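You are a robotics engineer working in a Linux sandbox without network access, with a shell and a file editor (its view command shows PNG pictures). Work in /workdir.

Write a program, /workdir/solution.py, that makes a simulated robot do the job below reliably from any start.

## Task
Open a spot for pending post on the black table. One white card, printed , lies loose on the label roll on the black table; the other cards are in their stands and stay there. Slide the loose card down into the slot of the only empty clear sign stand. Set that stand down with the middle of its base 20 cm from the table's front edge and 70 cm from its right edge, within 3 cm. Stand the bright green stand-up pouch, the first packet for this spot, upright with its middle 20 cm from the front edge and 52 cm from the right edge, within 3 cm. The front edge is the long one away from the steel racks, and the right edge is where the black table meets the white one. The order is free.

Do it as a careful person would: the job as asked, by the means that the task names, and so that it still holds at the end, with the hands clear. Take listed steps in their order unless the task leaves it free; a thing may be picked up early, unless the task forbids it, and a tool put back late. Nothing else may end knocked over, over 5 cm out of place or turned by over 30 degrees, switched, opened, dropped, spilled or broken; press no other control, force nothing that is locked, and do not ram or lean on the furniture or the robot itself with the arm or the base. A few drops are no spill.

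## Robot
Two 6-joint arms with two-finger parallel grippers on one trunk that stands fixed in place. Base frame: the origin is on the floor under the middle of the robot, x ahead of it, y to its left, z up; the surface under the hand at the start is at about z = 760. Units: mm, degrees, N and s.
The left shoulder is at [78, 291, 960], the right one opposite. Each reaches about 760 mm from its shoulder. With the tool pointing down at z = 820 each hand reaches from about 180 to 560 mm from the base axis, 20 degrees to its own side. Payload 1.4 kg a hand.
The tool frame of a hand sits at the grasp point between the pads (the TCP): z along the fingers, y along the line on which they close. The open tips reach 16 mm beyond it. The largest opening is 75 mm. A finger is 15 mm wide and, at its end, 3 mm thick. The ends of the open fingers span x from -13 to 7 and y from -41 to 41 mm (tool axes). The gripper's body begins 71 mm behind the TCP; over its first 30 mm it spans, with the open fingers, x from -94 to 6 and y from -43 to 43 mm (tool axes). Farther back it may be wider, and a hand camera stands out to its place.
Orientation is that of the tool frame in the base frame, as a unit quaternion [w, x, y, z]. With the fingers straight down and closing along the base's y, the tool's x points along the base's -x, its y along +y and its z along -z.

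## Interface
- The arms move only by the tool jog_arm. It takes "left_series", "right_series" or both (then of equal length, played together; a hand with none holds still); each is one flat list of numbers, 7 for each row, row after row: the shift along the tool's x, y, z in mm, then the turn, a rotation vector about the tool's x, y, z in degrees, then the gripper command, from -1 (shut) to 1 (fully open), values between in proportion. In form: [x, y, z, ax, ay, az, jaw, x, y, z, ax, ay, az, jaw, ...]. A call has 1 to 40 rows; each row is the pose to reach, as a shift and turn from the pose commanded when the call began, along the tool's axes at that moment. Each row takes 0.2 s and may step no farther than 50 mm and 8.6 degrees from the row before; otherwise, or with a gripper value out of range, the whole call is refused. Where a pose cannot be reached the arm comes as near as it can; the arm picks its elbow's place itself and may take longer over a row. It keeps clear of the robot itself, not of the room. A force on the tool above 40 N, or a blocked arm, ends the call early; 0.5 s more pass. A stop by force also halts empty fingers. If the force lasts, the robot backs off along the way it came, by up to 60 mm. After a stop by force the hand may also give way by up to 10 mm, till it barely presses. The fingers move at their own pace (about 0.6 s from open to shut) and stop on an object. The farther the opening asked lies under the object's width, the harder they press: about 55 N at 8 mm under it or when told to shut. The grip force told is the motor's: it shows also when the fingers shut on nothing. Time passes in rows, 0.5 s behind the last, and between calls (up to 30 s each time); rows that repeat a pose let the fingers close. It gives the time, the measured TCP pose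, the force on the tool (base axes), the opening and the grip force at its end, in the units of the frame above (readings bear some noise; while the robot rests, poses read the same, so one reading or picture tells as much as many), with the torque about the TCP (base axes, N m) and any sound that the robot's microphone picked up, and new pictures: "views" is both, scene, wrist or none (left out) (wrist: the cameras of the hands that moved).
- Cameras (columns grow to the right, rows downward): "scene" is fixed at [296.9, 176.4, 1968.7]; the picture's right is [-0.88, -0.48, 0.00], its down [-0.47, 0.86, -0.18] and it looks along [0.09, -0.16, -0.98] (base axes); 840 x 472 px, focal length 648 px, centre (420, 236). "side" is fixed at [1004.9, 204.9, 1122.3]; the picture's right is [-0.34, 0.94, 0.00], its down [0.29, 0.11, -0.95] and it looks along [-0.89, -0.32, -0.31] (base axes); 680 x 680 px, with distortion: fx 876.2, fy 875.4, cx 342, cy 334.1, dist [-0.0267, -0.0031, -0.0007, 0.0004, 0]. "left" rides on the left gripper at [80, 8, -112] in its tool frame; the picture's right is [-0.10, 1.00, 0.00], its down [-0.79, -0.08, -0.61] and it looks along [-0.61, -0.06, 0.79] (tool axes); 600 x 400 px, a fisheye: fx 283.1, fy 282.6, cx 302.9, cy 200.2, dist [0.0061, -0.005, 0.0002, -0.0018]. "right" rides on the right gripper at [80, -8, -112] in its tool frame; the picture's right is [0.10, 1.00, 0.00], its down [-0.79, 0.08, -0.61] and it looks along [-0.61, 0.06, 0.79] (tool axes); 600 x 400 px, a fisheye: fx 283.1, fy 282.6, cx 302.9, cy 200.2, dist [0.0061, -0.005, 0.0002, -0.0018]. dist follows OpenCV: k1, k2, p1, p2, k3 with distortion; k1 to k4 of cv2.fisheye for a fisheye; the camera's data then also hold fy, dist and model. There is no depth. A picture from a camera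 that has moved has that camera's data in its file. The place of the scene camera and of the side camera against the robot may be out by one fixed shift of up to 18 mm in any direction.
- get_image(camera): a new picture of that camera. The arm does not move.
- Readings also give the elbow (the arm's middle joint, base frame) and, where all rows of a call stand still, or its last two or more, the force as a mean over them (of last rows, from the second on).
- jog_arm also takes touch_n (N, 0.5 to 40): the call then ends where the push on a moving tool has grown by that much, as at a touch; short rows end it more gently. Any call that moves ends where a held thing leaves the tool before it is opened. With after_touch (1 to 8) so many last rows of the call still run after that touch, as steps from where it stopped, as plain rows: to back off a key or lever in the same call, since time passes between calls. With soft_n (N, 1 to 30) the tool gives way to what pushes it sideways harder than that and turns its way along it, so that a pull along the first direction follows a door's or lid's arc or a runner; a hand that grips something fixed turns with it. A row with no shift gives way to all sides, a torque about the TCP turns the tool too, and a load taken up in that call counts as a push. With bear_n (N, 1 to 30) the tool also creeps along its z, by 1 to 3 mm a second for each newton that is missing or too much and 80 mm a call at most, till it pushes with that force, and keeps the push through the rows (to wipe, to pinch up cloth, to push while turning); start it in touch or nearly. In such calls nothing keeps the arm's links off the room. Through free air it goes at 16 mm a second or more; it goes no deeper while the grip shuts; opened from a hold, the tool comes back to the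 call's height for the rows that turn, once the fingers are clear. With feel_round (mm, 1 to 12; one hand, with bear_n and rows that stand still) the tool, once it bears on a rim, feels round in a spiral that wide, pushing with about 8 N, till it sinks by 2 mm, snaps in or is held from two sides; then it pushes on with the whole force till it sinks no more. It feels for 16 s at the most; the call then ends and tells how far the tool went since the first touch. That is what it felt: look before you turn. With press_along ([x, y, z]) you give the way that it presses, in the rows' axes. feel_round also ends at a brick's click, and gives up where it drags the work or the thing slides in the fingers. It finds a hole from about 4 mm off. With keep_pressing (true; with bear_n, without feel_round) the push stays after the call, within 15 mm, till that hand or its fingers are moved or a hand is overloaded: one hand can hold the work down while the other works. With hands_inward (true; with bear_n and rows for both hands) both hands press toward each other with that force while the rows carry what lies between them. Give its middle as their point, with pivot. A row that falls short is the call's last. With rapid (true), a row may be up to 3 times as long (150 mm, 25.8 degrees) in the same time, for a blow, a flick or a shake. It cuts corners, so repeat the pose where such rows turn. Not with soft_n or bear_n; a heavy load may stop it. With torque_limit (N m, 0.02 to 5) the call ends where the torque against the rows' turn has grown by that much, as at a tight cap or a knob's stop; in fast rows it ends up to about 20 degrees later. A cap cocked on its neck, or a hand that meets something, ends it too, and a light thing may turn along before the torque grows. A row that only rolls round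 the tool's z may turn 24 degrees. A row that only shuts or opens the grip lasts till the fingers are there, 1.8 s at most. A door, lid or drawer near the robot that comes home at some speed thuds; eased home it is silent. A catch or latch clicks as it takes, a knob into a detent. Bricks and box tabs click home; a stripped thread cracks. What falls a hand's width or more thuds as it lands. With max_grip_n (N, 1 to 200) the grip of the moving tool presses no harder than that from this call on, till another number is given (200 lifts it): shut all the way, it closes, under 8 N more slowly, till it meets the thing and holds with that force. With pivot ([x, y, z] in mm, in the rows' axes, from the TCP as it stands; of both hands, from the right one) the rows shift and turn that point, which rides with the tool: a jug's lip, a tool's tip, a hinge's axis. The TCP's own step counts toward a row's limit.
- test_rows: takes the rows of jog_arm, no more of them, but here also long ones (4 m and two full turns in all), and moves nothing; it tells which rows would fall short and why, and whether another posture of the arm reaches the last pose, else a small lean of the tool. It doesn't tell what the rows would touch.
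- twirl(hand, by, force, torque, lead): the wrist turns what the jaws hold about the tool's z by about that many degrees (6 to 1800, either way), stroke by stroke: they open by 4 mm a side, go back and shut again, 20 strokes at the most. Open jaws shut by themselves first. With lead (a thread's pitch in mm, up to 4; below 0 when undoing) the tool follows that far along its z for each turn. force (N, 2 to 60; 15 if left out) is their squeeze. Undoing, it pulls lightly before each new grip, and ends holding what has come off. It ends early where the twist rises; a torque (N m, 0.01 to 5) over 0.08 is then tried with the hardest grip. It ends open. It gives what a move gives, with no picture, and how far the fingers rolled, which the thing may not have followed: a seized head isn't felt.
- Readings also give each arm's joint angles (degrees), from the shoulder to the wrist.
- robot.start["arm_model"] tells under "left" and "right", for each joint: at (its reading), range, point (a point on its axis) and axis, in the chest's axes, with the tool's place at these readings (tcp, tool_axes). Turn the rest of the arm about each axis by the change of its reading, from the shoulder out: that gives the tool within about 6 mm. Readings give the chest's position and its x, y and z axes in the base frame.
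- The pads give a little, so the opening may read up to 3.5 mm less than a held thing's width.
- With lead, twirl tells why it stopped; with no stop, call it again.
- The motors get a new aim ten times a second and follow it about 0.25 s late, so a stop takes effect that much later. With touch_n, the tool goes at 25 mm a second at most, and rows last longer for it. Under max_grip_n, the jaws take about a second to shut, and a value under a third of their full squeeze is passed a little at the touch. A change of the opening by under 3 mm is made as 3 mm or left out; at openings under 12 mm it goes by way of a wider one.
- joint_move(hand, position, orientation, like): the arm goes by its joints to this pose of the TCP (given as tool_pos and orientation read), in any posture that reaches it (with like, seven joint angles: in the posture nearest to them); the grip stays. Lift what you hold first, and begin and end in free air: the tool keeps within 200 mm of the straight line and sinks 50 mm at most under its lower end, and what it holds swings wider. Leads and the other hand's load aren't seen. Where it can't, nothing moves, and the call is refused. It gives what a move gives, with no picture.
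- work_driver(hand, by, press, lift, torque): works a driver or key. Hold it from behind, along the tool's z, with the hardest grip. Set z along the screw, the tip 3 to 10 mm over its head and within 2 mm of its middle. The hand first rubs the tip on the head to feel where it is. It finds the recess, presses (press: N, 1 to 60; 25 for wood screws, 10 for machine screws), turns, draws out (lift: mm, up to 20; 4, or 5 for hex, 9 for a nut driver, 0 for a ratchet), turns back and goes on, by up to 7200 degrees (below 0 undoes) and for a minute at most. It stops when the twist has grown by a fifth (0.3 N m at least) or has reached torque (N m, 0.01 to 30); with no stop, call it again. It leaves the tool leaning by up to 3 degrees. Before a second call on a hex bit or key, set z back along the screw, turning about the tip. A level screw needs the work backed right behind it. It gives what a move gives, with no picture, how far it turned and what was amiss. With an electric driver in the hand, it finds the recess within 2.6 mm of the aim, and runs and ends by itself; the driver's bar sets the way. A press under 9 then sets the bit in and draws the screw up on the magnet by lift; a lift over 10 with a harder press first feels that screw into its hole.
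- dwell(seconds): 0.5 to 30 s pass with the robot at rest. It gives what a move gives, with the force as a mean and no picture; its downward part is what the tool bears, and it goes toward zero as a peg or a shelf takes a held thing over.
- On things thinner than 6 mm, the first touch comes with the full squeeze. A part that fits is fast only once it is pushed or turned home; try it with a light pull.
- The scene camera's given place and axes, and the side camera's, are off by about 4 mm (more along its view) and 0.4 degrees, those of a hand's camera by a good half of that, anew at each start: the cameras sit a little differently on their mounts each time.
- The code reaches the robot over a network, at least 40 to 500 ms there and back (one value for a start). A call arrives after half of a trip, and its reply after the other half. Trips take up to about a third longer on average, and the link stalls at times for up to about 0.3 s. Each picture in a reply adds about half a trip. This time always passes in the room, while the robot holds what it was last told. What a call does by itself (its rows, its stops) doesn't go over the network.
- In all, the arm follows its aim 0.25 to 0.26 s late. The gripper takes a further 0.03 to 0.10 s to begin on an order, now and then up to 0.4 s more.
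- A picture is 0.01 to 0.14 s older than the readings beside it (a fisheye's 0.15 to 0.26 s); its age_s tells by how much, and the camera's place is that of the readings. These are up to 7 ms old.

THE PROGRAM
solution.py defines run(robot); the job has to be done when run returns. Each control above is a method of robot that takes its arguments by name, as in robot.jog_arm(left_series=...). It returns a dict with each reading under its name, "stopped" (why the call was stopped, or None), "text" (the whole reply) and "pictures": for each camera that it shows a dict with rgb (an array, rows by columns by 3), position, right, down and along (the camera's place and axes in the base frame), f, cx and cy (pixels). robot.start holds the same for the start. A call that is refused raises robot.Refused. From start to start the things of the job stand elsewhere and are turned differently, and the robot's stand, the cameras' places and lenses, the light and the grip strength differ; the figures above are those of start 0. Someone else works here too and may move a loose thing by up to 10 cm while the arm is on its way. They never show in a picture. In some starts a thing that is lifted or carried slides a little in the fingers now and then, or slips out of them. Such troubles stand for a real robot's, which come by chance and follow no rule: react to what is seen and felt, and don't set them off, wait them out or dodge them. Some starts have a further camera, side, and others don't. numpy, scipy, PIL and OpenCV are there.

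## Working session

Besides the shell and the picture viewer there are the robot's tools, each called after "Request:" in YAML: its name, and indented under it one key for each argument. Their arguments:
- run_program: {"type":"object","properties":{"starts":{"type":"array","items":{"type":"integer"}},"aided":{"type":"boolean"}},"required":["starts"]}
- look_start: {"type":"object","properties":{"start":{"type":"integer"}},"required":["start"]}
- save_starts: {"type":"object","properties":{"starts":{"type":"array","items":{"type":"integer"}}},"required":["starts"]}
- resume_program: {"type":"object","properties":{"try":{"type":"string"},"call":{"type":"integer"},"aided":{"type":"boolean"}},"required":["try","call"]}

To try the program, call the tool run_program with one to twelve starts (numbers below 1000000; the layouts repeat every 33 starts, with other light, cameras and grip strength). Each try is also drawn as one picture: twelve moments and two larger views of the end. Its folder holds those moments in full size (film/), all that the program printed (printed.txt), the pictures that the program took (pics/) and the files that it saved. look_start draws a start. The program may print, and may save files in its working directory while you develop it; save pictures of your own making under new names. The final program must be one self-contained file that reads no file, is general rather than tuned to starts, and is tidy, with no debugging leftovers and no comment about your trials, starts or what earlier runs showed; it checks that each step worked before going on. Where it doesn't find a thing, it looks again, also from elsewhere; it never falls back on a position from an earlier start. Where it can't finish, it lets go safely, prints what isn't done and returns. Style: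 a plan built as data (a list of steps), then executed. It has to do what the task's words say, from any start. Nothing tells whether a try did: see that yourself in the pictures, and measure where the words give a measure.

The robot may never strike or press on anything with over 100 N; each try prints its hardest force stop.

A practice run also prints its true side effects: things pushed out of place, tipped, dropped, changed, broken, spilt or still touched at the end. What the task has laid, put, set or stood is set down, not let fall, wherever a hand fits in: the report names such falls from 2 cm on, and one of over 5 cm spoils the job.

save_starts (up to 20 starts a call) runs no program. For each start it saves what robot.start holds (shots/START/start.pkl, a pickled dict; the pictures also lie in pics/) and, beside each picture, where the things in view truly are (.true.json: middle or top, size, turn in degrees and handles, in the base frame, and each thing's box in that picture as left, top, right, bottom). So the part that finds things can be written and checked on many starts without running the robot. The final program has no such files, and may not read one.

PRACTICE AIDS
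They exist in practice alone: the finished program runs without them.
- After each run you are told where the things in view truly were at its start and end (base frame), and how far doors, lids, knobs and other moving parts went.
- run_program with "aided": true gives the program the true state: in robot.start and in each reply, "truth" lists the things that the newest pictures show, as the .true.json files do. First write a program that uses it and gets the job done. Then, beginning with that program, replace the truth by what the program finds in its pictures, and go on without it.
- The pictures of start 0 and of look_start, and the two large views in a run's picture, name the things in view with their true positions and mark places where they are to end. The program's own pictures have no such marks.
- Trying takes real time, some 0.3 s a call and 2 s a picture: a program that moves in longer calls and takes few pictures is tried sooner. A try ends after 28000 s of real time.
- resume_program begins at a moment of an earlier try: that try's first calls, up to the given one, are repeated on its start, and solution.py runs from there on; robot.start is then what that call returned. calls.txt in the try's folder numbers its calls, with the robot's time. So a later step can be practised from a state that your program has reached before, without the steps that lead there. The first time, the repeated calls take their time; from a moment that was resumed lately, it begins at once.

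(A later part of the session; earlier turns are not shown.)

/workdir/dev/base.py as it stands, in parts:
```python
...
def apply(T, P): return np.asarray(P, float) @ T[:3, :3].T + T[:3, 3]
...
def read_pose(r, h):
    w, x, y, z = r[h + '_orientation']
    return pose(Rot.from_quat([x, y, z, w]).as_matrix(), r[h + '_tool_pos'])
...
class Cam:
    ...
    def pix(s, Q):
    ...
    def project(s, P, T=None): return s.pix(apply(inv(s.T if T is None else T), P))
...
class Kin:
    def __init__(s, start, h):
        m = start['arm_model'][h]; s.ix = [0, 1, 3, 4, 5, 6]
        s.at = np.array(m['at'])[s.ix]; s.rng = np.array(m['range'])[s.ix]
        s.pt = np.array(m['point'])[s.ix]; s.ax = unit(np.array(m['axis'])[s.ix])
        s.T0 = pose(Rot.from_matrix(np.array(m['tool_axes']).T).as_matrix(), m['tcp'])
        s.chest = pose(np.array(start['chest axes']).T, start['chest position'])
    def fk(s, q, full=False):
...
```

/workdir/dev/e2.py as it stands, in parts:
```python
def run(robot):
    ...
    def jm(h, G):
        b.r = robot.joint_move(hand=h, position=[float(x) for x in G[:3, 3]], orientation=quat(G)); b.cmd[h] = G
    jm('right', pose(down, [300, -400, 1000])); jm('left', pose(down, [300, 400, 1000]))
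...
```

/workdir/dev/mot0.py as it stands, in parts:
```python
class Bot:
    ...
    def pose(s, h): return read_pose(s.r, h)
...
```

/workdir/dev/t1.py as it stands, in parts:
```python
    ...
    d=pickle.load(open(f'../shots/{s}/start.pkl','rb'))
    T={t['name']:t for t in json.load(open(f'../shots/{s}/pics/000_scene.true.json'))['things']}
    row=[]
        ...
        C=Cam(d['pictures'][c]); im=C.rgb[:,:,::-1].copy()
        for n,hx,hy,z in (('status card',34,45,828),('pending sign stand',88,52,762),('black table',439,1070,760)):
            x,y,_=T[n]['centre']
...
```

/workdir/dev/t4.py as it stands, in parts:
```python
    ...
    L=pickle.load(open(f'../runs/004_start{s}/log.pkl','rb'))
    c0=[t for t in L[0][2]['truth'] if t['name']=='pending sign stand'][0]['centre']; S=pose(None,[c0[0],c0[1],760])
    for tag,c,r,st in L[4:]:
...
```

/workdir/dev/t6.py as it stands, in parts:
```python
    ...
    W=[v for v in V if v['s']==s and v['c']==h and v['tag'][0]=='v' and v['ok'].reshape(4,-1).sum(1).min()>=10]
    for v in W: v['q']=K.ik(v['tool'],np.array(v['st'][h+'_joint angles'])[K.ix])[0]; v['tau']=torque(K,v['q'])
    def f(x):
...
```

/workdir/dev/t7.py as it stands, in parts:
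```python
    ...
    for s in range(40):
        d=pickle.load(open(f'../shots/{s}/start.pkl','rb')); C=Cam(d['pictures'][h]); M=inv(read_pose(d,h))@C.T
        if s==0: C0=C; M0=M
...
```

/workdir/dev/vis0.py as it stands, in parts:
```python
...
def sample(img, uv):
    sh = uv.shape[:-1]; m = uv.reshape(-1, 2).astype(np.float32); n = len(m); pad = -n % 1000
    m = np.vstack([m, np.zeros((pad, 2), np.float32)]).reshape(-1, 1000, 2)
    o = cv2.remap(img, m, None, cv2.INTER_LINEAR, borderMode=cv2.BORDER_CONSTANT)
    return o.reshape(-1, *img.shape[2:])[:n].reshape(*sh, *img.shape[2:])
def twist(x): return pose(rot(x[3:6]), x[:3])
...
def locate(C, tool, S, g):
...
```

View /tmp/m.png

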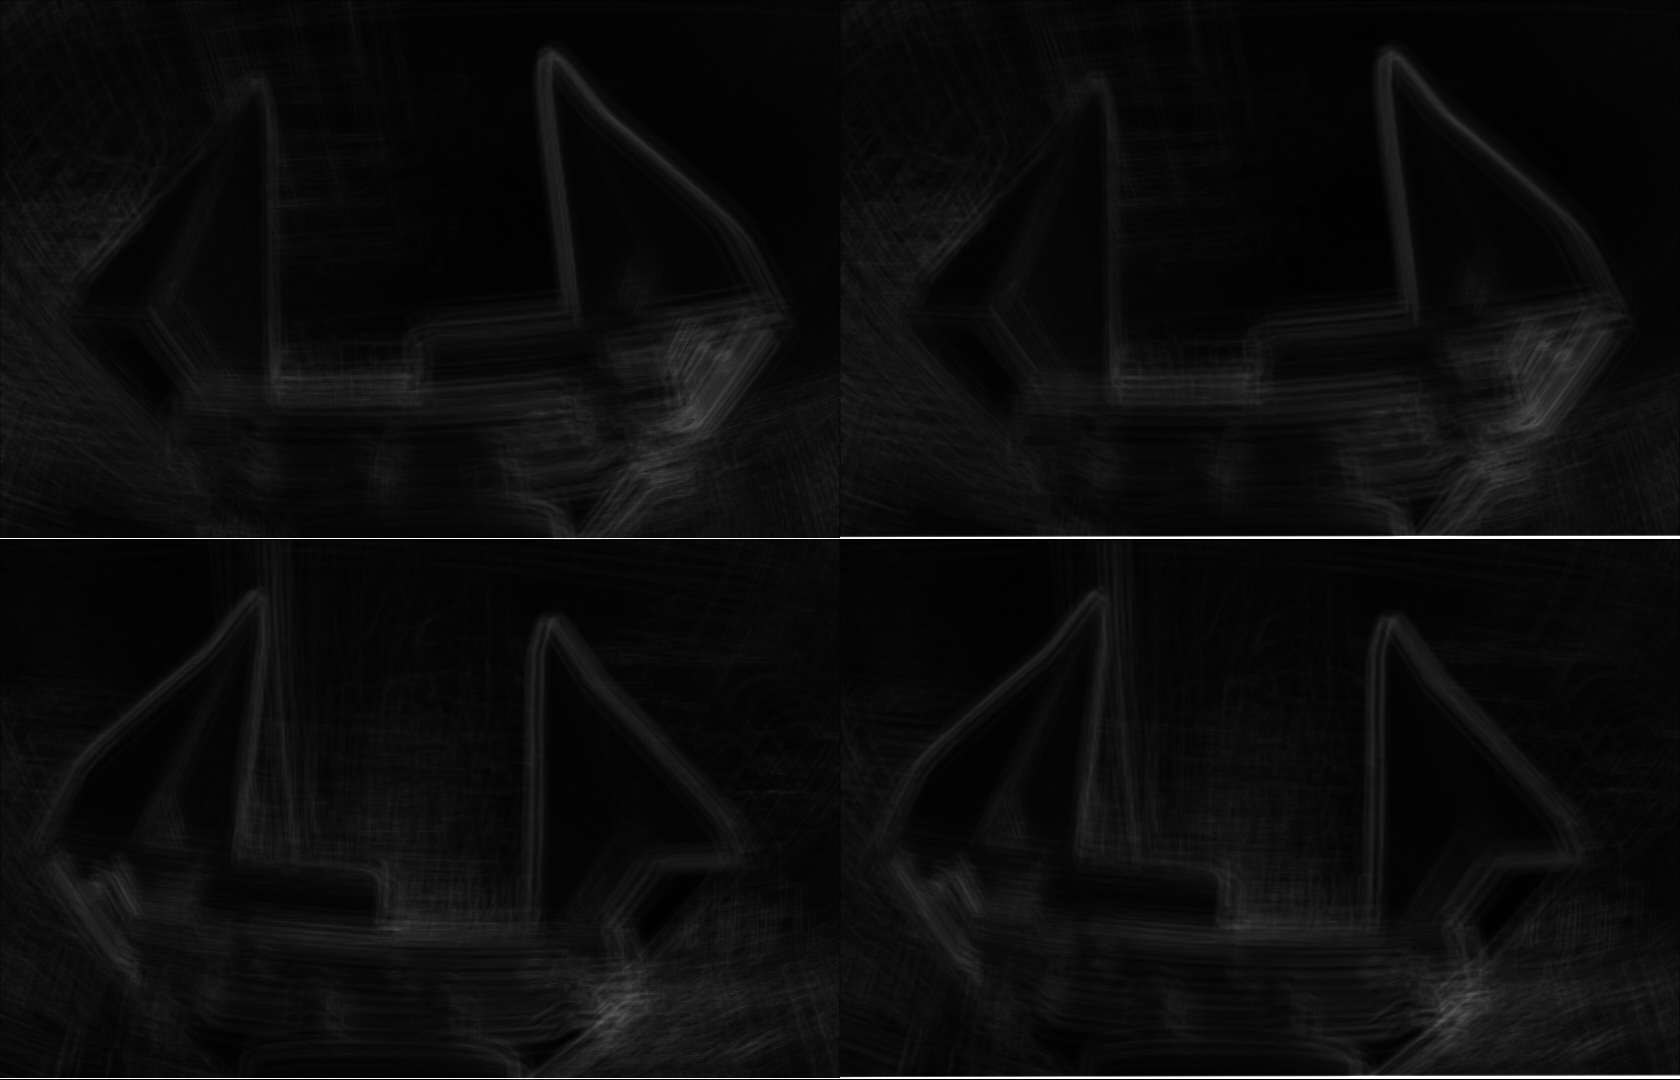

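```bash
cd /workdir/dev
cat > t8.py <<'E'
from vis0 import *
import json
ims=[]
for s,cam in ((3,'scene'),(9,'scene'),(13,'scene'),(20,'scene'),(28,'scene'),(31,'scene'),(1,'right'),(2,'right'),(12,'right'),(23,'right')):
    d=pickle.load(open(f'../shots/{s}/start.pkl','rb')); C=Cam(d['pictures'][cam])
    T={t['name']:t for t in json.load(open(f'../shots/{s}/pics/000_scene.true.json'))['things']}
    x0,y0=np.array(T['black table']['centre'][:2])-[439,1070]
    X,Y=np.meshgrid(np.arange(70,-70,-1.),np.arange(600,-150,-1.),indexing='ij')
    im=sample(C.rgb,C.project(np.stack([X+x0,Y+y0,X*0+760],-1)))[:,:,::-1]
    im=(255*(im/255.)**.6).astype(np.uint8); im[70,::25]=(0,0,255); im[::6,600]=(0,0,255); cv2.putText(im,f'{s} {cam}',(5,20),0,.6,(0,255,255),1); ims.append(np.pad(im,((0,4),(0,4),(0,0))))
cv2.imwrite('/tmp/a.png',np.vstack([np.hstack(ims[i:i+2]) for i in range(0,10,2)]))
L=pickle.load(open('../runs/003_start0/log.pkl','rb')); g=[51.5,-87.5,1.5,45.63,51.64,70]
c,s_=np.cos(np.radians(52)),np.sin(np.radians(52))
F=pose(np.array([[0,1,0],[c,0,-s_],[s_,0,c]]).T,[45.63,0,51.64])  # u,s,n
obs={}
views={}
for i in (1,4):
    tag,cn,r,st=L[i]; v=locate(Cam(r['pictures'][cn]),read_pose(st,cn),pose(None,[413,58,760]),g); views[i]=v
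# pixel picks from the 8x zooms: (view, centre, tile origin, tile px)
def px(cx,cy,ox,oy,x,y): return np.array([cx-30+(x-ox+.5)/8-.5, cy-25+(y-oy+.5)/8-.5])
picks={'L strip end':[(1,px(365,120,488,0,877,92)),(4,px(290,108,976,0,1300,58))],
'L spacer outer base':[(1,px(365,120,488,0,878,120)),(4,px(290,108,976,0,1326,100))],
'L spacer inner base':[(1,px(365,120,488,0,812,120)),(4,px(290,108,976,0,1238,102))],
'L lip inner under':[(1,px(365,120,488,0,752,152)),(4,px(290,108,976,0,1152,149))],
'L lip inner top':[(1,px(365,120,488,0,752,178)),(4,px(290,108,976,0,1155,176))],
'L lip outer top':[(1,px(365,120,488,0,882,175)),(4,px(290,108,976,0,1330,170))],
'L lip bottom outer':[(1,px(365,120,488,0,752,324)),(4,px(290,108,976,0,1358,386))],
'R strip end':[(1,px(235,120,0,0,80,130)),(4,px(145,122,0,408,24,528))],
'R spacer outer base':[(1,px(235,120,0,0,82,158)),(4,px(145,122,0,408,36,560))],
'R spacer inner base':[(1,px(235,120,0,0,143,156)),(4,px(145,122,0,408,92,550))],
'R spacer inner top':[(1,px(235,120,0,0,144,184)),(4,px(145,122,0,408,93,580))],
'R lip outer top':[(1,px(235,120,0,0,82,210)),(4,px(145,122,0,408,38,614))]}
for k,p in picks.items():
    f=lambda x:np.concatenate([views[i]['C'].pix(apply(views[i]['M']@twist(views[i]['x'])@views[i]['B']@F,x))-u for i,u in p])
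    r=least_squares(f,[0,0,0.]); print(k.ljust(22),r.x,np.abs(r.fun).max().round(2))
E
python3 t8.py
```

```text
L strip end            [51.53 -2.74  0.93] 0.08
L spacer outer base    [52.78  2.67  1.52] 0.18
L spacer inner base    [47.51  2.4   1.64] 0.03
L lip inner under      [42.46  1.45  4.73] 0.12
L lip inner top        [42.54  2.12  6.38] 0.24
L lip outer top        [52.92  3.13  5.88] 0.23
L lip bottom outer     [52.7  61.03  5.34] 0.08
R strip end            [-51.97  -0.42   0.1 ] 0.05
R spacer outer base    [-52.71   2.24   1.67] 0.13
R spacer inner base    [-47.68   2.77   1.65] 0.08
R spacer inner top     [-47.66   3.23   3.82] 0.14
R lip outer top        [-52.97   3.45   5.54] 0.09
```

View /tmp/a.png

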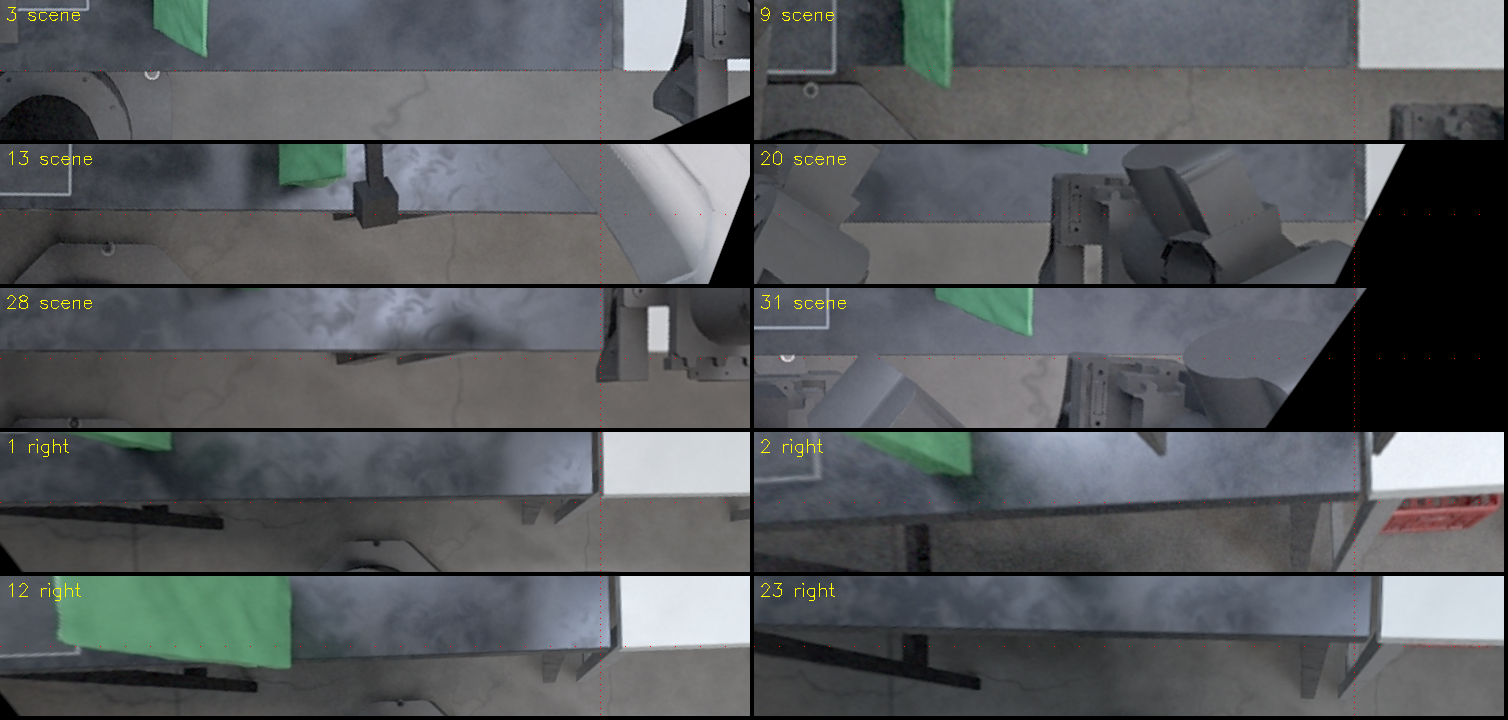

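```bash
cd /workdir/dev
cat > p1_geo.py <<'E'
"""Open a spot for pending post: place the sign stand and the pouch, and slide the card into the stand.

Lengths are in mm and angles in degrees; poses are 4 x 4 matrices. One Kalman filter holds the poses of
the things together with the errors of the arms and cameras, and is fed by fitting outlines to pictures.
"""
import itertools
from collections import namedtuple

import cv2
import numpy as np
from scipy.optimize import least_squares
from scipy.spatial.transform import Rotation


class Failed(Exception):
    """A step did not work out."""


# ---------------------------------------------------------------- geometry

def rot(vector):
    return cv2.Rodrigues(np.radians(np.asarray(vector, float)))[0]


def rotvec(matrix):
    return np.degrees(Rotation.from_matrix(matrix[:3, :3]).as_rotvec())


def pose(place=(0, 0, 0), axes=None):
    frame = np.eye(4)
    frame[:3, 3] = place
    if axes is not None:
        frame[:3, :3] = axes
    return frame


def twist(values):
    """The pose made of a shift (first three values) and a rotation vector (last three)."""
    return pose(values[:3], rot(values[3:]))


def turn(x=0, y=0, z=0):
    return pose(axes=rot([x, y, z]))


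def inv(frame):
    return pose(-frame[:3, :3].T @ frame[:3, 3], frame[:3, :3].T)


def between(start, end):
    """The twist that leads from one pose to another, in the axes of the first."""
    step = inv(start) @ end
    return np.r_[step[:3, 3], rotvec(step)]


def apply(frame, points):
    return np.asarray(points, float) @ frame[:3, :3].T + frame[:3, 3]


def norm(vectors):
    return np.linalg.norm(vectors, axis=-1)


def unit(vectors):
    vectors = np.asarray(vectors, float)
    return vectors / (norm(vectors)[..., None] + 1e-12)


def orthonormal(columns):
    return Rotation.from_matrix(np.column_stack(columns)).as_matrix()


def heading(frame):
    return float(np.degrees(np.arctan2(frame[1, 0], frame[0, 0])))


def tilt(frame):
    return float(np.degrees(np.arccos(np.clip(frame[2, 2], -1, 1))))


def corners(xs, ys, zs):
    return np.array(list(itertools.product(xs, ys, zs)), float)


def on_table(x, y, yaw, height=0.0):
    return pose([x, y, TABLE_Z + height], rot([0, 0, yaw]))


# ---------------------------------------------------------------- the job and the sizes of its things

TABLE_Z = 760.0
TABLE_GAP = 10.0
GOALS = {'stand': (200.0, 700.0), 'pouch': (200.0, 520.0)}  # from the front and the right edge
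REACH = 720.0

# Card: origin in its middle, x from its top edge to its bottom edge, z out of the printed face.
CARD_HEIGHT, CARD_WIDTH, CARD_THICKNESS = 68.0, 90.0, 1.0
ROLL_RADIUS, ROLL_HEIGHT = 36.0, 67.0

# Pouch: origin in the middle of its foot, x along its seam.
POUCH_LENGTH, POUCH_WIDTH, POUCH_HEIGHT = 100.0, 53.0, 140.0

# Stand: origin under the middle of its base, x toward the foot of the leaning panel.
# MOUTH lies on the panel's face at its top edge, x down the slot, z out of the face.
STAND_LENGTH, STAND_WIDTH, STAND_HEIGHT = 176.0, 104.0, 52.0
MOUTH = pose([44.3, 0, 50.9]) @ turn(y=52) @ pose([0, 0, 1.5])
SLOT_DEPTH, SLOT_HALF_WIDTH, SLOT_GAP, LIP_HALF_SPAN = 57.8, 46.5, 2.4, 41.7

# The hand cameras in the tool frame: place, then the picture's right, down and view direction.
MOUNTS = {
    hand: pose([80, 8 * side, -112], orthonormal([[-0.099 * side, 0.995, 0], [-0.790, -0.079 * side, -0.608],
                                                  [-0.605, -0.060 * side, 0.794]]))
    for hand, side in (('left', 1), ('right', -1))}


E
cat > p2_vis.py <<'E'
# ---------------------------------------------------------------- pictures

def sample(image, pixels):
    """Bilinear values of an image at any array of pixels; zero outside."""
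    flat = pixels.reshape(-1, 2).astype(np.float32)
    grid = np.pad(flat, ((0, -len(flat) % 1000), (0, 0))).reshape(-1, 1000, 2)
    values = cv2.remap(image, grid, None, cv2.INTER_LINEAR)
    return values.reshape(-1)[:len(flat)].reshape(pixels.shape[:-1])


def blur(image, sigma):
    return cv2.GaussianBlur(image, (0, 0), sigma)


def morph(image, operation, size):
    return cv2.morphologyEx(image, operation, cv2.getStructuringElement(cv2.MORPH_ELLIPSE, (size, size)))


def ramp(values, low, high):
    return np.clip((values - low) / (high - low), 0, 1)


class View:
    """One picture with its lens and the channels in which the things stand out."""

    def __init__(self, camera, data, gap=None):
        self.camera = camera
        self.focal = np.array([data['f'], data.get('fy', data['f'])])
        self.centre = np.array([data['cx'], data['cy']])
        self.model, self.dist = data.get('model'), data.get('dist')
        self.rgb = data['rgb']  #D
        red, green, blue = np.asarray(data['rgb'], np.float32).transpose(2, 0, 1)
        self.grey = (red + green + blue) / 3 + 20
        self.light = np.log(self.grey)
        self.white = np.minimum(np.minimum(red, green), blue) + 20
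        self.blue = blur((blue - red) / self.grey, 0.8)
        self.green = blur((green - np.maximum(red, blue)) / (green + 20), 0.7) * ramp(green, 25, 45)
        self.lines = ramp(morph(blur(self.light, 0.9), cv2.MORPH_TOPHAT, 5 if gap is None else 11), 0.03, 0.12)
        self.clear = self._clear_of_gripper(gap)

    def project(self, points):
        """Pixels of points given in the camera's frame."""
        if self.model == 'fisheye':
            radius = np.hypot(points[..., 0], points[..., 1]) + 1e-9
            angle = np.arctan2(radius, points[..., 2])
            flat = points[..., :2] * (angle * self._stretch(np.minimum(angle, 1.5)) / radius)[..., None]
        else:
            flat = points[..., :2] / np.maximum(points[..., 2:], 1)
            flat = flat * self._stretch(np.minimum(norm(flat), 1.2))[..., None]
        return flat * self.focal + self.centre

    def rays(self, pixels):
        """Directions of pixels in the camera's frame."""
        flat = (np.asarray(pixels, float) - self.centre) / self.focal
        seen = radius = norm(flat)
        for _ in range(5):
            radius = seen / self._stretch(radius)
        angle = radius if self.model == 'fisheye' else np.arctan(radius)
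        return np.concatenate([unit(flat) * np.sin(angle)[..., None], np.cos(angle)[..., None]], -1)

    def _stretch(self, radius):
        if self.dist is None:
            return np.ones_like(radius)
        terms = self.dist if self.model == 'fisheye' else [self.dist[i] for i in (0, 1, 4)]
        return np.polyval([*terms[::-1], 1], radius * radius)

    def _clear_of_gripper(self, gap):
        """A mask of the pixels that show the room, not the camera's own hand or the picture's rim."""
        mask = np.zeros(self.grey.shape, np.uint8)
        mask[1:-1, 1:-1] = 1
        if gap is not None:
            rows, columns = np.indices(mask.shape)
            mask[norm((np.dstack([columns, rows]) - self.centre) / self.focal) > 1.06] = 0
            finger = np.array([[3, 0, 16], [3, 3, 16], [-8, 0, 16], [6, 0, -68], [6, 22, -68], [6, 22, -40],
                               [-94, 0, -62], [-94, 22, -68]]) + [0, gap / 2, 0]
            for solid in (finger, finger * [1, -1, 1], corners((-94, 6), (-48, 48), (-105, -68))):
                solid = apply(inv(MOUNTS[self.camera]), solid)
                chords = np.vstack([np.linspace(a, b, 8) for a, b in itertools.combinations(solid, 2)])
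                cv2.fillConvexPoly(mask, cv2.convexHull(self.project(chords).astype(np.int32)), 0)
        return morph(mask, cv2.MORPH_ERODE, 11).astype(np.float32)


def at_height(view, camera, pixels, height):
    """The points at a height over the table that the given pixels show."""
    rays = view.rays(pixels) @ camera[:3, :3].T
    return camera[:3, 3] + rays * ((TABLE_Z + height - camera[2, 3]) / np.minimum(rays[..., 2:], -1e-3))


def from_above(view, camera, channel, xs, ys):
    """A channel redrawn as a map of the table's plane; rows follow xs and columns ys."""
    grid = corners(xs, ys, [TABLE_Z]).reshape(len(xs), len(ys), 3)
    return sample(channel, view.project(apply(inv(camera), grid)))


def blobs(view, camera, mask, height, least, most):
    """Middles of the patches in a mask that are within reach and whose area in mm2 lies in a range."""
    _, _, stats, middles = cv2.connectedComponentsWithStats(morph(mask.astype(np.uint8), cv2.MORPH_OPEN, 3))
    places = at_height(view, camera, middles[1:], height)
    areas = stats[1:, cv2.CC_STAT_AREA] * (norm(places - camera[:3, 3]) / view.focal[0]) ** 2
    return places[(areas > least) & (areas < most) & (norm(places[:, :2]) < REACH)]


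# ---------------------------------------------------------------- what the things look like

class Shape:
    """The outline of a thing. Its edges run so that the thing lies on the side their normals point to."""
    spacing = 5.0   # mm between samples of an edge
    noise = 0.8     # px of error in one sample
    rough = 0.0     # mm by which the real edge may stray from the model
    swell = 0.4     # px by which blur may move all edges outward
    enough = 0.55   # share of the outline that has to be found

    def edges(self, eye):
        """Pairs of end points, as seen from a point in the thing's frame: the hull of a convex solid."""
        ahead = unit(self.solid.mean(0) - eye)
        across = unit(np.cross(ahead, [0.21, 0.37, 0.9]))
        rays = self.solid - eye
        flat = np.column_stack([rays @ across, rays @ np.cross(ahead, across)]) / np.maximum(rays @ ahead, 1)[:, None]
        ring = self.solid[cv2.convexHull((1000 * flat).astype(np.float32), returnPoints=False)[:, 0]]
        return list(zip(ring, np.roll(ring, -1, 0)))

    def outline(self, relative):
        """Sample points of the outline and their directions."""
        points, directions = [], []
        for start, end in np.array(self.edges(inv(relative)[:3, 3]), float):
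            count = int(norm(end - start) / self.spacing)
            points.append(np.linspace(start, end, count + 2)[1:-1])
            directions.append(np.tile(unit(end - start), (count, 1)))
        return np.vstack(points), np.vstack(directions)

    def channels(self, view, points):
        """(picture that is higher inside the thing, least step across the edge, samples it serves)."""
        raise NotImplementedError

    def evidence(self, view, points, pixels, normals, scale):
        """How much each pixel looks like lying within some pixels of the outline, from 0 to 1."""
        votes = np.zeros(pixels.shape[:-1])
        for image, least, which in self.channels(view, points):
            image, spot, step = blur(image, 0.5 * scale), pixels[..., which, :], 1.5 * scale * normals[which]
            seen = sample(view.clear, spot + step) * sample(view.clear, spot - step)
            votes[..., which] = seen * ramp(sample(image, spot + step) - sample(image, spot - step), 0, 3 * least)
        return votes

    def measure(self, view, points, pixels, normals, reach, px_per_mm):
        """For each sample, how far along its normal the edge lies; NaN where there is none."""
        shifts = np.full(len(points), np.nan)
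        for image, least, which in self.channels(view, points):
            if not which.any():
                continue
            offsets, values = profiles(image, pixels[which], normals[which], reach + 2)
            rise = values[:, 16:] - values[:, :-16]
            steep = (values[:, 11:-5] - values[:, 5:-11]) * (1 - 0.4 * (offsets[8:-8] / reach) ** 2)
            shifts[which] = [
                offsets[at] + crossing(self.linear(row[at:at + 17])) if gain[at] > least else np.nan
                for row, gain, at in zip(values, rise, steep.argmax(1))]
        return shifts

    @staticmethod
    def linear(values):
        """Undoes the channel's scale, so that an edge lies half way up its step."""
        return values

    def plausible(self, view, relative):
        return True


def profiles(image, pixels, normals, reach):
    """Values across edges in quarter pixels, averaged a little along them."""
    offsets = np.arange(-4 * reach, 4 * reach + 1) / 4
    across = pixels[:, None] + offsets[:, None] * normals[:, None]
    along = normals[:, None, ::-1] * [1, -1]
    return offsets, np.mean([sample(image, across + step * along) for step in (-1.5, -0.5, 0.5, 1.5)], 0)


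def crossing(values):
    """Where a profile passes half way from its first value to its last, in pixels."""
    share = (values - values[0]) / (values[-1] - values[0])
    after = int(np.argmax(share > 0.5))
    return (after - (share[after] - 0.5) / (share[after] - share[after - 1])) / 4


class Stand(Shape):
    """Clear acrylic shows only by its bright rims: three of the base and the top of the panel."""
    swell = 0.01

    def edges(self, eye):
        back, side = 1.2 - STAND_LENGTH / 2, STAND_WIDTH / 2 - 1.2
        return [((back, side, 1.5), (70, side, 1.5)), ((back, -side, 1.5), (70, -side, 1.5)),
                ((back, -side, 1.5), (back, side, 1.5)), apply(MOUTH, [(0, -46, -1.5), (0, 46, -1.5)])]

    def evidence(self, view, points, pixels, normals, scale):
        lines = view.lines * view.clear
        return sample(blur(morph(lines, cv2.MORPH_DILATE, 2 * int(scale / 1.5) + 1), 0.7 * scale), pixels)

    def measure(self, view, points, pixels, normals, reach, px_per_mm):
        offsets, values = profiles(view.grey, pixels, normals, reach + 8)
        middle = np.arange(32, len(offsets) - 32)
        shifts = np.full(len(points), np.nan)
        for index, (row, flank) in enumerate(zip(values, np.minimum(6 * px_per_mm + 6, 30).astype(int))):
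            ratio = row[middle] / np.maximum(np.maximum(row[middle - flank], row[middle + flank]), 1)
            peak = middle[ratio.argmax()]
            if ratio.max() > 1.07:
                steps = np.arange(flank + 1)
                shifts[index] = offsets[peak] + (crossing(row[peak + steps]) - crossing(row[peak - steps])) / 2
        return shifts

    def plausible(self, view, relative):
        """The stand is empty: its panel is not much lighter than the table round it."""
        panel = apply(relative @ MOUTH, corners(range(5, 55, 7), range(-35, 36, 10), [0]))
        around = apply(relative, corners(range(-80, 100, 20), (-70, 70), [0]))
        return np.median(sample(view.white, view.project(panel))) < 1.5 * np.median(
            sample(view.white, view.project(around))) + 5

    def seeds(self, view, camera):
        """The best matches of the base's three rims in a map of the table."""
        xs, ys = np.arange(60, 820, 2.0), np.arange(-600, 600, 2.0)
        lines = blur(from_above(view, camera, view.lines * view.clear, xs, ys), 1.0)
        matches = []
        for yaw in range(-90, 91, 4):
            stencil = np.zeros((121, 121), np.float32)
            for edge in self.edges(None)[:3]:
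                ends = (apply(turn(z=yaw), edge)[:, 1::-1] / 2 + 60).round().astype(int)
                cv2.line(stencil, tuple(map(int, ends[0])), tuple(map(int, ends[1])), 1.0)
            match = cv2.filter2D(lines, -1, blur(stencil, 1.2) - blur(stencil, 5))
            for _ in range(3):
                _, score, _, (column, row) = cv2.minMaxLoc(match)
                matches.append((score, xs[row], ys[column], yaw))
                cv2.circle(match, (column, row), 40, 0.0, -1)
        best = []
        for _, x, y, yaw in sorted(matches, reverse=True):
            if np.hypot(x, y) < REACH and all(np.hypot(x - other[0], y - other[1]) > 40 for other in best):
                best.append((x, y, yaw))
        return [(on_table(*match), (5, 5, 0, 0, 0, 3)) for match in best[:5]]


class Card(Shape):
    solid = corners(*[(-size / 2, size / 2) for size in (CARD_HEIGHT, CARD_WIDTH, CARD_THICKNESS)])
    spacing = 3.0
    linear = staticmethod(np.exp)

    def channels(self, view, points):
        return [(np.log(view.white), 0.2, np.ones(len(points), bool))]

    def plausible(self, view, relative):
        """It lies over the dark table, not on a coloured parcel, and its margins are blank."""
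        margins = view.project(apply(relative, corners((-28, -22, 22, 28), range(-42, 43, 6), [0])))
        around = view.project(apply(relative, 1.25 * self.outline(relative)[0]))
        paper = sample(view.white, margins)
        return (np.mean(paper > 0.8 * np.percentile(paper, 80)) > 0.75
                and np.mean(np.abs(sample(view.blue, around) - 0.1) < 0.35) > 0.7)

    def seeds(self, view, camera):
        white = morph(view.white, cv2.MORPH_CLOSE, 5)
        places = []
        for level in (0.85, 0.7, 0.55):
            for place in blobs(view, camera, white > level * np.percentile(white, 99.7), ROLL_HEIGHT, 3000, 11000):
                if all(norm(place - other) > 20 for other in places):
                    places.append(place)
        return [(on_table(x, y, yaw, ROLL_HEIGHT + CARD_THICKNESS / 2), (7, 7, 0, 0, 0, 12))
                for x, y, _ in places for yaw in range(-72, 73, 36)]


class Pouch(Shape):
    solid = np.vstack([corners((-49, 49), (-25, 25), [0]), corners((-49, 49), (-2, 2), [POUCH_HEIGHT])])
    rough = 4.0

    def channels(self, view, points):
        return [(ramp(view.green, 0.08, 0.22), 0.3, np.ones(len(points), bool))]

    def seeds(self, view, camera):
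        return [(on_table(x, y, yaw), (10, 10, 0, 0, 0, 10))
                for x, y, _ in blobs(view, camera, view.green > 0.18, POUCH_HEIGHT * 0.4, 2500, 22000)
                for yaw in range(-90, 90, 30)]


class Table(Shape):
    """The black table: origin at its front right corner, where the white table begins; y along the front."""
    spacing = 10.0
    rough = 3.0
    swell = 0.01
    enough = 0.35

    def edges(self, eye):
        return [((0, 900, 0), (0, 0, 0)), ((220, -TABLE_GAP, 0), (0, -TABLE_GAP, 0)),
                ((0, -TABLE_GAP, 0), (0, -260, 0))]

    def channels(self, view, points):
        black = points[:, 1] > 0
        return [(view.blue, 0.04, black), (np.log(view.white), 0.35, ~black)]

    def plausible(self, view, relative):
        """The corner itself is in view, with the white top on one side and the black one on the other."""
        tops = [view.project(apply(relative, corners(range(15, 150, 15), ys, [0]))) for ys in ((-25, -40), (15, 30))]
        white, black = (np.median(sample(view.white * view.clear, top)) for top in tops)
        return white > 1.4 * black > 0

    def seeds(self, view, camera):
        """Corners of white surfaces that open to the right and away from the robot."""
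        xs, ys = np.arange(60, 620, 4.0), np.arange(-900, -100, 4.0)
        white = np.log(from_above(view, camera, view.white * view.clear, xs, ys) + 40)
        mean = cv2.blur(white, (11, 11))
        inside, left, front = (np.roll(mean, step, (0, 1)) for step in ((-6, 6), (-6, -6), (6, 6)))
        match = np.minimum(inside - left, inside - front)
        found = []
        for _ in range(3):
            column, row = cv2.minMaxLoc(match)[3]
            cv2.circle(match, (column, row), 15, 0.0, -1)
            found.append((on_table(xs[row], ys[column] + TABLE_GAP, 0), (8, 8, 0, 0, 0, 6)))
        return found


SHAPES = {'table': Table(), 'stand': Stand(), 'card': Card(), 'pouch': Pouch()}

Fit = namedtuple('Fit', 'shift cov score count')


def trace(view, relative, points, directions):
    """Pixels of outline samples, their normals, and which of them are in clear view."""
    inside = apply(relative, points)
    pixels = view.project(inside)
    along = unit(view.project(apply(relative, points + directions)) - pixels)
    return pixels, along[:, ::-1] * [-1, 1], (sample(view.clear, pixels) > 0.99) & (inside[:, 2] > 20)


def spread_in_pixels(view, relative, points, root):
    """How far outline samples move in the picture for each column of a covariance's root."""
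    here = view.project(apply(relative, points))
    moved = [view.project(apply(relative @ twist(0.1 * column), points)) for column in root.T]
    return np.stack([10 * (there - here) for there in moved], -1)


def search_outline(view, shape, relative, root):
    """Coarse to fine random search for the outline; returns the best twist in units of the root."""
    points, directions = shape.outline(relative)
    stride = len(points) // 70 + 1
    points, directions = points[::stride], directions[::stride]
    _, normals, seen = trace(view, relative, points, directions)
    if seen.sum() < 5:
        return np.zeros(6)
    motion = spread_in_pixels(view, relative, points[seen], root).reshape(-1, 6)
    gains, modes = np.linalg.eigh(motion.T @ motion / seen.sum())
    gains = np.sqrt(np.maximum(gains, 1e-9))
    random = np.random.default_rng(0)
    tries = np.vstack([np.zeros(6), 1.2 * random.normal(size=(int(np.clip(150 * gains.max(), 300, 3000)), 6))])
    for scale in [s for s in (6, 4, 2.5) if s < gains.max()] + [1.5, 1]:
        twists = tries @ root.T
        turned = Rotation.from_rotvec(twists[:, 3:], degrees=True).as_matrix()
        pixels = view.project(apply(relative, points @ turned.transpose(0, 2, 1) + twists[:, None, :3]))
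        scores = shape.evidence(view, points, pixels, normals, scale).mean(1) - 0.003 * (tries ** 2).sum(1)
        best = tries[np.argsort(-scores)[:20]]
        steps = random.normal(size=(400, 6)) * np.minimum(0.7 * scale / gains, 0.5) @ modes.T
        tries = np.vstack([best, np.repeat(best, 20, 0) + steps])
    return best[0]


def fit_outline(view, shape, relative, cov):
    """Fits a shape to a picture, given its expected pose in the camera and the covariance of that pose."""
    root = np.linalg.cholesky(cov)
    state = np.r_[search_outline(view, shape, relative, root), 0]
    for reach in (5, 3, 2, 2):
        placed = relative @ twist(root @ state[:6])
        points, directions = shape.outline(placed)
        pixels, normals, seen = trace(view, placed, points, directions)
        if seen.sum() < 8:
            return Fit(np.zeros(6), cov, 0.0, 0)
        points, pixels, normals = points[seen], pixels[seen], normals[seen]
        px_per_mm = view.focal[0] / norm(apply(placed, points))
        noise = np.hypot(shape.noise, shape.rough * px_per_mm)
        shifts = shape.measure(view, points, pixels, normals, reach + int(np.median(noise)), px_per_mm)
        found = np.isfinite(shifts)
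        motion = np.einsum('ni,nik->nk', normals, spread_in_pixels(view, placed, points, root))
        slope = np.column_stack([motion, np.full(len(points), -shape.swell)])[found] / noise[found, None]
        target = shifts[found] / noise[found] + slope[:, :6] @ state[:6]
        for width in (reach / 2, 0.7, 0.7, 0.7):
            weights = 1 / (1 + ((target - slope @ state) / width) ** 2) ** 2
            information = np.eye(7) + slope.T @ (weights[:, None] * slope)
            state = np.linalg.solve(information, slope.T @ (weights * target))
    count = int((np.abs(target - slope @ state) < 0.9).sum())
    score = count / max(seen.sum(), 0.4 * len(seen)) if norm(state) < 5.5 else 0.0
    view.last = (pixels, normals, shifts, found, np.abs(target - slope @ state) < 0.9, state)  #D
    return Fit(root @ state[:6], root @ np.linalg.inv(information)[:6, :6] @ root.T, score, count)


E
cat > p3_belief.py <<'E'
# ---------------------------------------------------------------- the arms' kinematics

JOINTS = [0, 1, 3, 4, 5, 6]  # the readings that belong to real joints


class Chain:
    """Forward and inverse kinematics of one arm."""

    def __init__(self, start, hand):
        model = start['arm_model'][hand]
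        self.at, self.points = np.array(model['at'])[JOINTS], np.array(model['point'])[JOINTS]
        self.axes = unit(np.array(model['axis'])[JOINTS])
        self.low, self.high = (np.array(model['range'], float)[JOINTS] + [2.5, -2.5]).T
        self.low[2] = 12.0  # short of a stretched elbow
        self.tool = pose(model['tcp'], orthonormal(model['tool_axes']))
        self.chest = pose(start['chest position'], orthonormal(start['chest axes']))

    def links(self, angles):
        """The tool's pose, and a point and the axis of each joint."""
        frame, points, axes = self.chest, [], []
        for point, axis, change in zip(self.points, self.axes, angles - self.at):
            points.append(apply(frame, point))
            axes.append(frame[:3, :3] @ axis)
            turned = rot(axis * change)
            frame = frame @ pose(point - turned @ point, turned)
        return frame @ self.tool, np.array(points), np.array(axes)

    def forward(self, angles):
        return self.links(angles)[0]

    def inverse(self, goal, angles, offset=0.0):
        """Motor angles that reach a pose when the links stand off by an offset, or None."""
        for _ in range(50):
            tool, points, axes = self.links(angles + offset)
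            error = np.r_[goal[:3, 3] - tool[:3, 3], 200 * np.radians(rotvec(goal @ inv(tool)))]
            if norm(error) < 0.03:
                return angles
            slope = np.vstack([np.cross(axes, tool[:3, 3] - points).T, 200 * axes.T])
            step = np.degrees(np.linalg.solve(slope.T @ slope + 25 * np.eye(6), slope.T @ error))
            before, angles = angles, np.clip(angles + step * min(1, 20 / np.abs(step).max()), self.low, self.high)
            if np.abs(angles - before).max() < 1e-4:
                break
        return None


# ---------------------------------------------------------------- what the robot believes

OFFSET_SIGMA = (0.9, 1.3, 0.9, 2.0, 1.6, 3.0)     # between the motors' readings and the links
PLAY_SIGMA = (0.15, 0.15, 0.15, 0.25, 0.25, 0.25)  # the part of that which changes with each move


class Belief:
    """A Kalman filter over blocks of six values: poses of cameras and things, and errors of joints."""

    def __init__(self, start):
        self.chains = {hand: Chain(start, hand) for hand in MOUNTS}
        self.angles = {hand: np.array(start[hand + '_joint angles'])[JOINTS] for hand in MOUNTS}
        self.values, self.holder, self.cov = {}, {}, np.zeros((0, 0))
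        scene = start['pictures']['scene']
        axes = orthonormal([scene['right'], scene['down'], scene['along']])
        self.reset('scene', pose(scene['position'], axes), (9, 9, 10, 0.4, 0.4, 0.4))
        for hand, mount in MOUNTS.items():
            self.reset(hand + ' mount', mount, (1.2, 1.2, 1.2, 0.25, 0.25, 0.25))
            self.reset(hand + ' offset', np.zeros(6), OFFSET_SIGMA)
            self.reset(hand + ' play', np.zeros(6), PLAY_SIGMA)

    def _block(self, name):
        first = 6 * list(self.values).index(name)
        return slice(first, first + 6)

    def reset(self, name, value, sigma, holder=None):
        """Starts a block anew. The pose of a thing with a holder is kept in that hand's tool frame."""
        if name not in self.values:
            self.cov = np.pad(self.cov, (0, 6))
        self.values[name], self.holder[name] = value, holder
        block = self._block(name)
        self.cov[block, :] = self.cov[:, block] = 0
        self.loosen(name, sigma)

    def loosen(self, name, sigma):
        block = self._block(name)
        self.cov[block, block] += np.diag(np.square(sigma, dtype=float) + 1e-4)

    def snapshot(self):
        return dict(self.values), dict(self.holder), self.cov.copy()

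    def restore(self, snapshot):
        self.values, self.holder, self.cov = dict(snapshot[0]), dict(snapshot[1]), snapshot[2].copy()

    def moved(self, hand, angles):
        """Takes in new motor angles; the farther a joint went, the less is left of its former play."""
        kept = np.exp(-np.abs(angles - self.angles[hand]) / 0.5)
        self.angles[hand] = angles
        block = self._block(hand + ' play')
        self.values[hand + ' play'] = self.values[hand + ' play'] * kept
        self.cov[block, :] *= kept[:, None]
        self.cov[:, block] *= kept
        self.loosen(hand + ' play', np.sqrt(1 - kept ** 2) * PLAY_SIGMA)

    def offset(self, hand):
        return self.values[hand + ' offset'] + self.values[hand + ' play']

    def tool(self, hand):
        return self.chains[hand].forward(self.angles[hand] + self.offset(hand))

    def camera(self, name):
        return self.tool(name) @ self.values[name + ' mount'] if name in MOUNTS else self.values[name]

    def __getitem__(self, thing):
        holder = self.holder[thing]
        return self.tool(holder) @ self.values[thing] if holder else self.values[thing]

    def _nudged(self, name, step):
        value = self.values[name]
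        return value @ twist(step) if value.ndim == 2 else value + step

    def _expect(self, camera, thing):
        """A thing's pose in a camera, and its slope against the whole state."""
        relative = inv(self.camera(camera)) @ self[thing]
        slope = np.zeros((6, len(self.cov)))
        for name, value in list(self.values.items()):
            if name.split()[0] in (camera, thing, self.holder[thing]):
                for index, step in enumerate(0.01 * np.eye(6)):
                    self.values[name] = self._nudged(name, step)
                    changed = between(relative, inv(self.camera(camera)) @ self[thing])
                    slope[:, self._block(name).start + index] = changed / 0.01
                    self.values[name] = value
        return relative, slope

    def _shift(self, change):
        for name in self.values:
            self.values[name] = self._nudged(name, change[self._block(name)])

    def observe(self, view, thing, shape=None):
        """Looks for a thing where it is believed to be and learns from it. Returns the score, 0 if unseen."""
        shape = shape or SHAPES[thing]
        relative, slope = self._expect(view.camera, thing)
        prior = slope @ self.cov @ slope.T + 1e-4 * np.eye(6)
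        fit = fit_outline(view, shape, relative, prior)
        DEBUG.fit(view, thing, fit)  #D
        if fit.score < shape.enough:
            return 0.0
        gain = self.cov @ slope.T @ np.linalg.inv(prior)
        seen = relative @ twist(fit.shift)
        for _ in range(3):
            self._shift(gain @ between(inv(self.camera(view.camera)) @ self[thing], seen))
        slope = self._expect(view.camera, thing)[1]
        prior = slope @ self.cov @ slope.T + 1e-4 * np.eye(6)
        gain = self.cov @ slope.T @ np.linalg.inv(prior)
        self.cov = self.cov - gain @ (prior - fit.cov) @ gain.T
        self.cov = (self.cov + self.cov.T) / 2
        return fit.score

    def discover(self, view, thing, shape=None):
        """Looks for a thing all over a picture. Returns the score, 0 if unseen."""
        shape = shape or SHAPES[thing]
        before = best = self.snapshot()
        top = 0.0
        for place, sigma in shape.seeds(view, self.camera(view.camera)):
            self.reset(thing, place, (200, 200, 0, 0, 0, 45))
            self._tie(view.camera, thing, sigma)
            score = self.observe(view, thing, shape)
            if score > top and shape.plausible(view, inv(self.camera(view.camera)) @ self[thing]):
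                top, best = score, self.snapshot()
            self.restore(before)
        self.restore(best)
        return top

    def _tie(self, camera, thing, sigma):
        """Notes that a thing's place and heading are roughly known as that camera sees them."""
        free = np.flatnonzero(sigma)
        slope = self._expect(camera, thing)[1][free]
        spread = slope @ self.cov @ slope.T + np.diag(np.square(sigma)[free])
        self.cov = self.cov - self.cov @ slope.T @ np.linalg.solve(spread, slope @ self.cov)


E
cat > debug.py <<'E'
import pickle as _pickle, os as _os, time as _time
np.set_printoptions(precision=2, suppress=True, linewidth=170)
class _Debug:
    fits = []; keep = False; lines = []
    def fit(self, view, thing, fit):
        if self.keep: self.fits.append((view, thing, fit, getattr(view, 'last', None) if fit.count else None))
        self.last = (thing, view.camera, round(fit.score, 2), fit.count)
    def log(self, *a):
        self.lines.append(' '.join(f'{x:.2f}' if isinstance(x, (float, np.floating)) else str(x) for x in a))
        if self.keep == 'echo': print(self.lines[-1])
    def draw(self, view, sc=1, best=True):
        im = (255 * (view.rgb[:, :, ::-1] / 255.) ** .7).astype(np.uint8)
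        im = cv2.resize(im, None, fx=sc, fy=sc, interpolation=cv2.INTER_CUBIC)
        cs, _ = cv2.findContours((view.clear > .5).astype(np.uint8), cv2.RETR_LIST, cv2.CHAIN_APPROX_NONE)
        cv2.drawContours(im, [(c * sc).astype(np.int32) for c in cs], -1, (255, 120, 0), 1)
        top = {}
        for v, thing, fit, last in self.fits:
            if v is view and last is not None and (thing not in top or fit.score >= top[thing][0].score): top[thing] = (fit, last)
        for k, (thing, (fit, (px, n, sh, found, inl, state))) in enumerate(top.items()):
            good = np.zeros(len(px), bool); good[np.flatnonzero(found)[inl]] = True
            for p, g in zip(px, good): cv2.circle(im, tuple(int(x) for x in ((p + .5) * sc - .5) * 16), 16 if sc > 1 else 10, (0, 255, 0) if g else (0, 0, 255), -1, cv2.LINE_AA, 4)
            cv2.putText(im, f'{thing} {fit.score:.2f} n{norm(state):.1f}', (5, 36 + 16 * k), 0, .5, (0, 255, 255), 1)
        return im
DEBUG = _Debug()
E
cat > lib.py <<'E'
import os
_here=os.path.dirname(os.path.abspath(__file__))
for _f in ('p1_geo','debug','p2_vis','p3_belief','p4_arm','p5_job'):
    if os.path.exists(f'{_here}/{_f}.py'): exec(compile(open(f'{_here}/{_f}.py').read(),_f+'.py','exec'))
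import pickle,json,glob,sys,time
def montage(ims,nc,f='/tmp/m.png',sc=1):
    H=max(i.shape[0] for i in ims);W=max(i.shape[1] for i in ims)
    ims=[np.pad(i,((0,H-i.shape[0]),(0,W-i.shape[1]),(0,0))) for i in ims]
    while len(ims)%nc: ims.append(ims[0]*0)
    m=np.vstack([np.hstack(ims[i:i+nc]) for i in range(0,len(ims),nc)])
    cv2.imwrite(f,m if sc==1 else cv2.resize(m,None,fx=sc,fy=sc,interpolation=cv2.INTER_AREA))
def label(im,t):
    im=np.ascontiguousarray(im); cv2.putText(im,str(t),(5,18),0,.6,(0,255,255),2); return im
def truth0(s):
    T={}
    for f in glob.glob(f'{_here}/../shots/{s%33}/pics/*.true.json'):
        for t in json.load(open(f))['things']:
            if t.get('tilt')==0: T[t['name']]=np.array(t['centre'])
    return {'table':T['black table'][:2]-[439,1070],'stand':T['pending sign stand'][:2],'card':T['label roll'][:2]+[10,0],'pouch':T['green stand-up pouch'][:2],'roll':T['label roll'][:2]}
E
cat > t9.py <<'E'
from lib import *
DEBUG.keep=True; ims=[]
for s in map(int,sys.argv[1:]):
    d=pickle.load(open(f'../shots/{s}/start.pkl','rb')); B=Belief(d); T=truth0(s); v=View('scene',d['pictures']['scene']); o=[]; t=time.time(); DEBUG.fits=[]
    for n in ('card','stand','pouch','table'):
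        sc=B.discover(v,n)
        o.append(f'{n[:2]} {sc:.2f} '+(f'{B[n][0,3]-T[n][0]:4.0f}{B[n][1,3]-T[n][1]:4.0f}{heading(B[n]):4.0f}' if sc else ' '*12))
    print(f'{s:2d}',' | '.join(o),f'{time.time()-t:.0f}s'); ims.append(label(DEBUG.draw(v),s))
montage(ims[:4],2)
E
python3 t9.py $(seq 0 19)
```

```text
 0 ca 0.84    1   9   0 | st 0.80  266-258   0 | po 1.00    3   5  -1 | ta 0.00              1s
 1 ca 0.84   -3   6   0 | st 1.00   -3   5   1 | po 1.00   -3   5  -0 | ta 0.00              2s
 2 ca 0.84   -6  -1   0 | st 1.00   -5  -0   0 | po 1.00   -7  -2  -0 | ta 0.61 -193 334   0 2s
 3 ca 0.84   -1  -9   0 | st 0.80  235-250   0 | po 0.95   -3 -11   2 | ta 0.00              2s
 4 ca 0.83   -9  -1  -0 | st 0.95   -5  -1  -0 | po 0.93   -7  -1   2 | ta 0.00              1s
 5 ca 0.84   -2  -4   0 | st 0.93    2  -3   0 | po 0.93    1  -2   3 | ta 0.00              2s
 6 ca 0.84   -1   3   0 | st 1.00    0   5   0 | po 0.94   -0   5   2 | ta 0.00              2s
 7 ca 0.84    3 -11   0 | st 0.79  238-246  -0 | po 0.66    2 -16   3 | ta 0.00              1s
 8 ca 0.84    0  -4   0 | st 0.94    4  -4   0 | po 0.93    3  -4   3 | ta 0.00              1s
 9 ca 0.85    4   6  -0 | st 0.69    5   7  -0 | po 1.00    4   7   1 | ta 0.00              1s
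10 ca 0.84   -5  -6  -0 | st 0.97   -3  -5  -0 | po 0.90   -5  -5   0 | ta 0.00              1s
11 ca 0.84   -7  -8   0 | st 0.89   -2  -8   0 | po 0.96   -2  -8   3 | ta 0.00              2s
12 ca 0.84    3  11   0 | st 0.99    3  13   0 | po 1.00    1  11  -1 | ta 0.00              2s
13 ca 0.60    6 -20  -0 | st 0.78    6 -18  -0 | po 0.79    5 -18  -0 | ta 0.00              2s
14 ca 0.84   -5  -8  -0 | st 0.79   -1  -8  -0 | po 0.70   -2  -9   4 | ta 0.00              1s
15 ca 0.84    3  -6  -0 | st 0.92    9  -5  -0 | po 0.95    7  -6   3 | ta 0.00              1s
16 ca 0.84    0  -6  -0 | st 0.89    6  -5  -0 | po 0.83    4  -5   4 | ta 0.00              1s
17 ca 0.84   10   5   0 | st 0.97   11   6   0 | po 0.92   10   6  -1 | ta 0.00              1s
18 ca 0.83    4  -5   0 | st 1.00    5  -4   0 | po 1.00    4  -4  -0 | ta 0.00              2s
19 ca 0.83    8   8  -1 | st 0.90   12   9  -1 | po 0.96   10   9   3 | ta 0.00              1s
```

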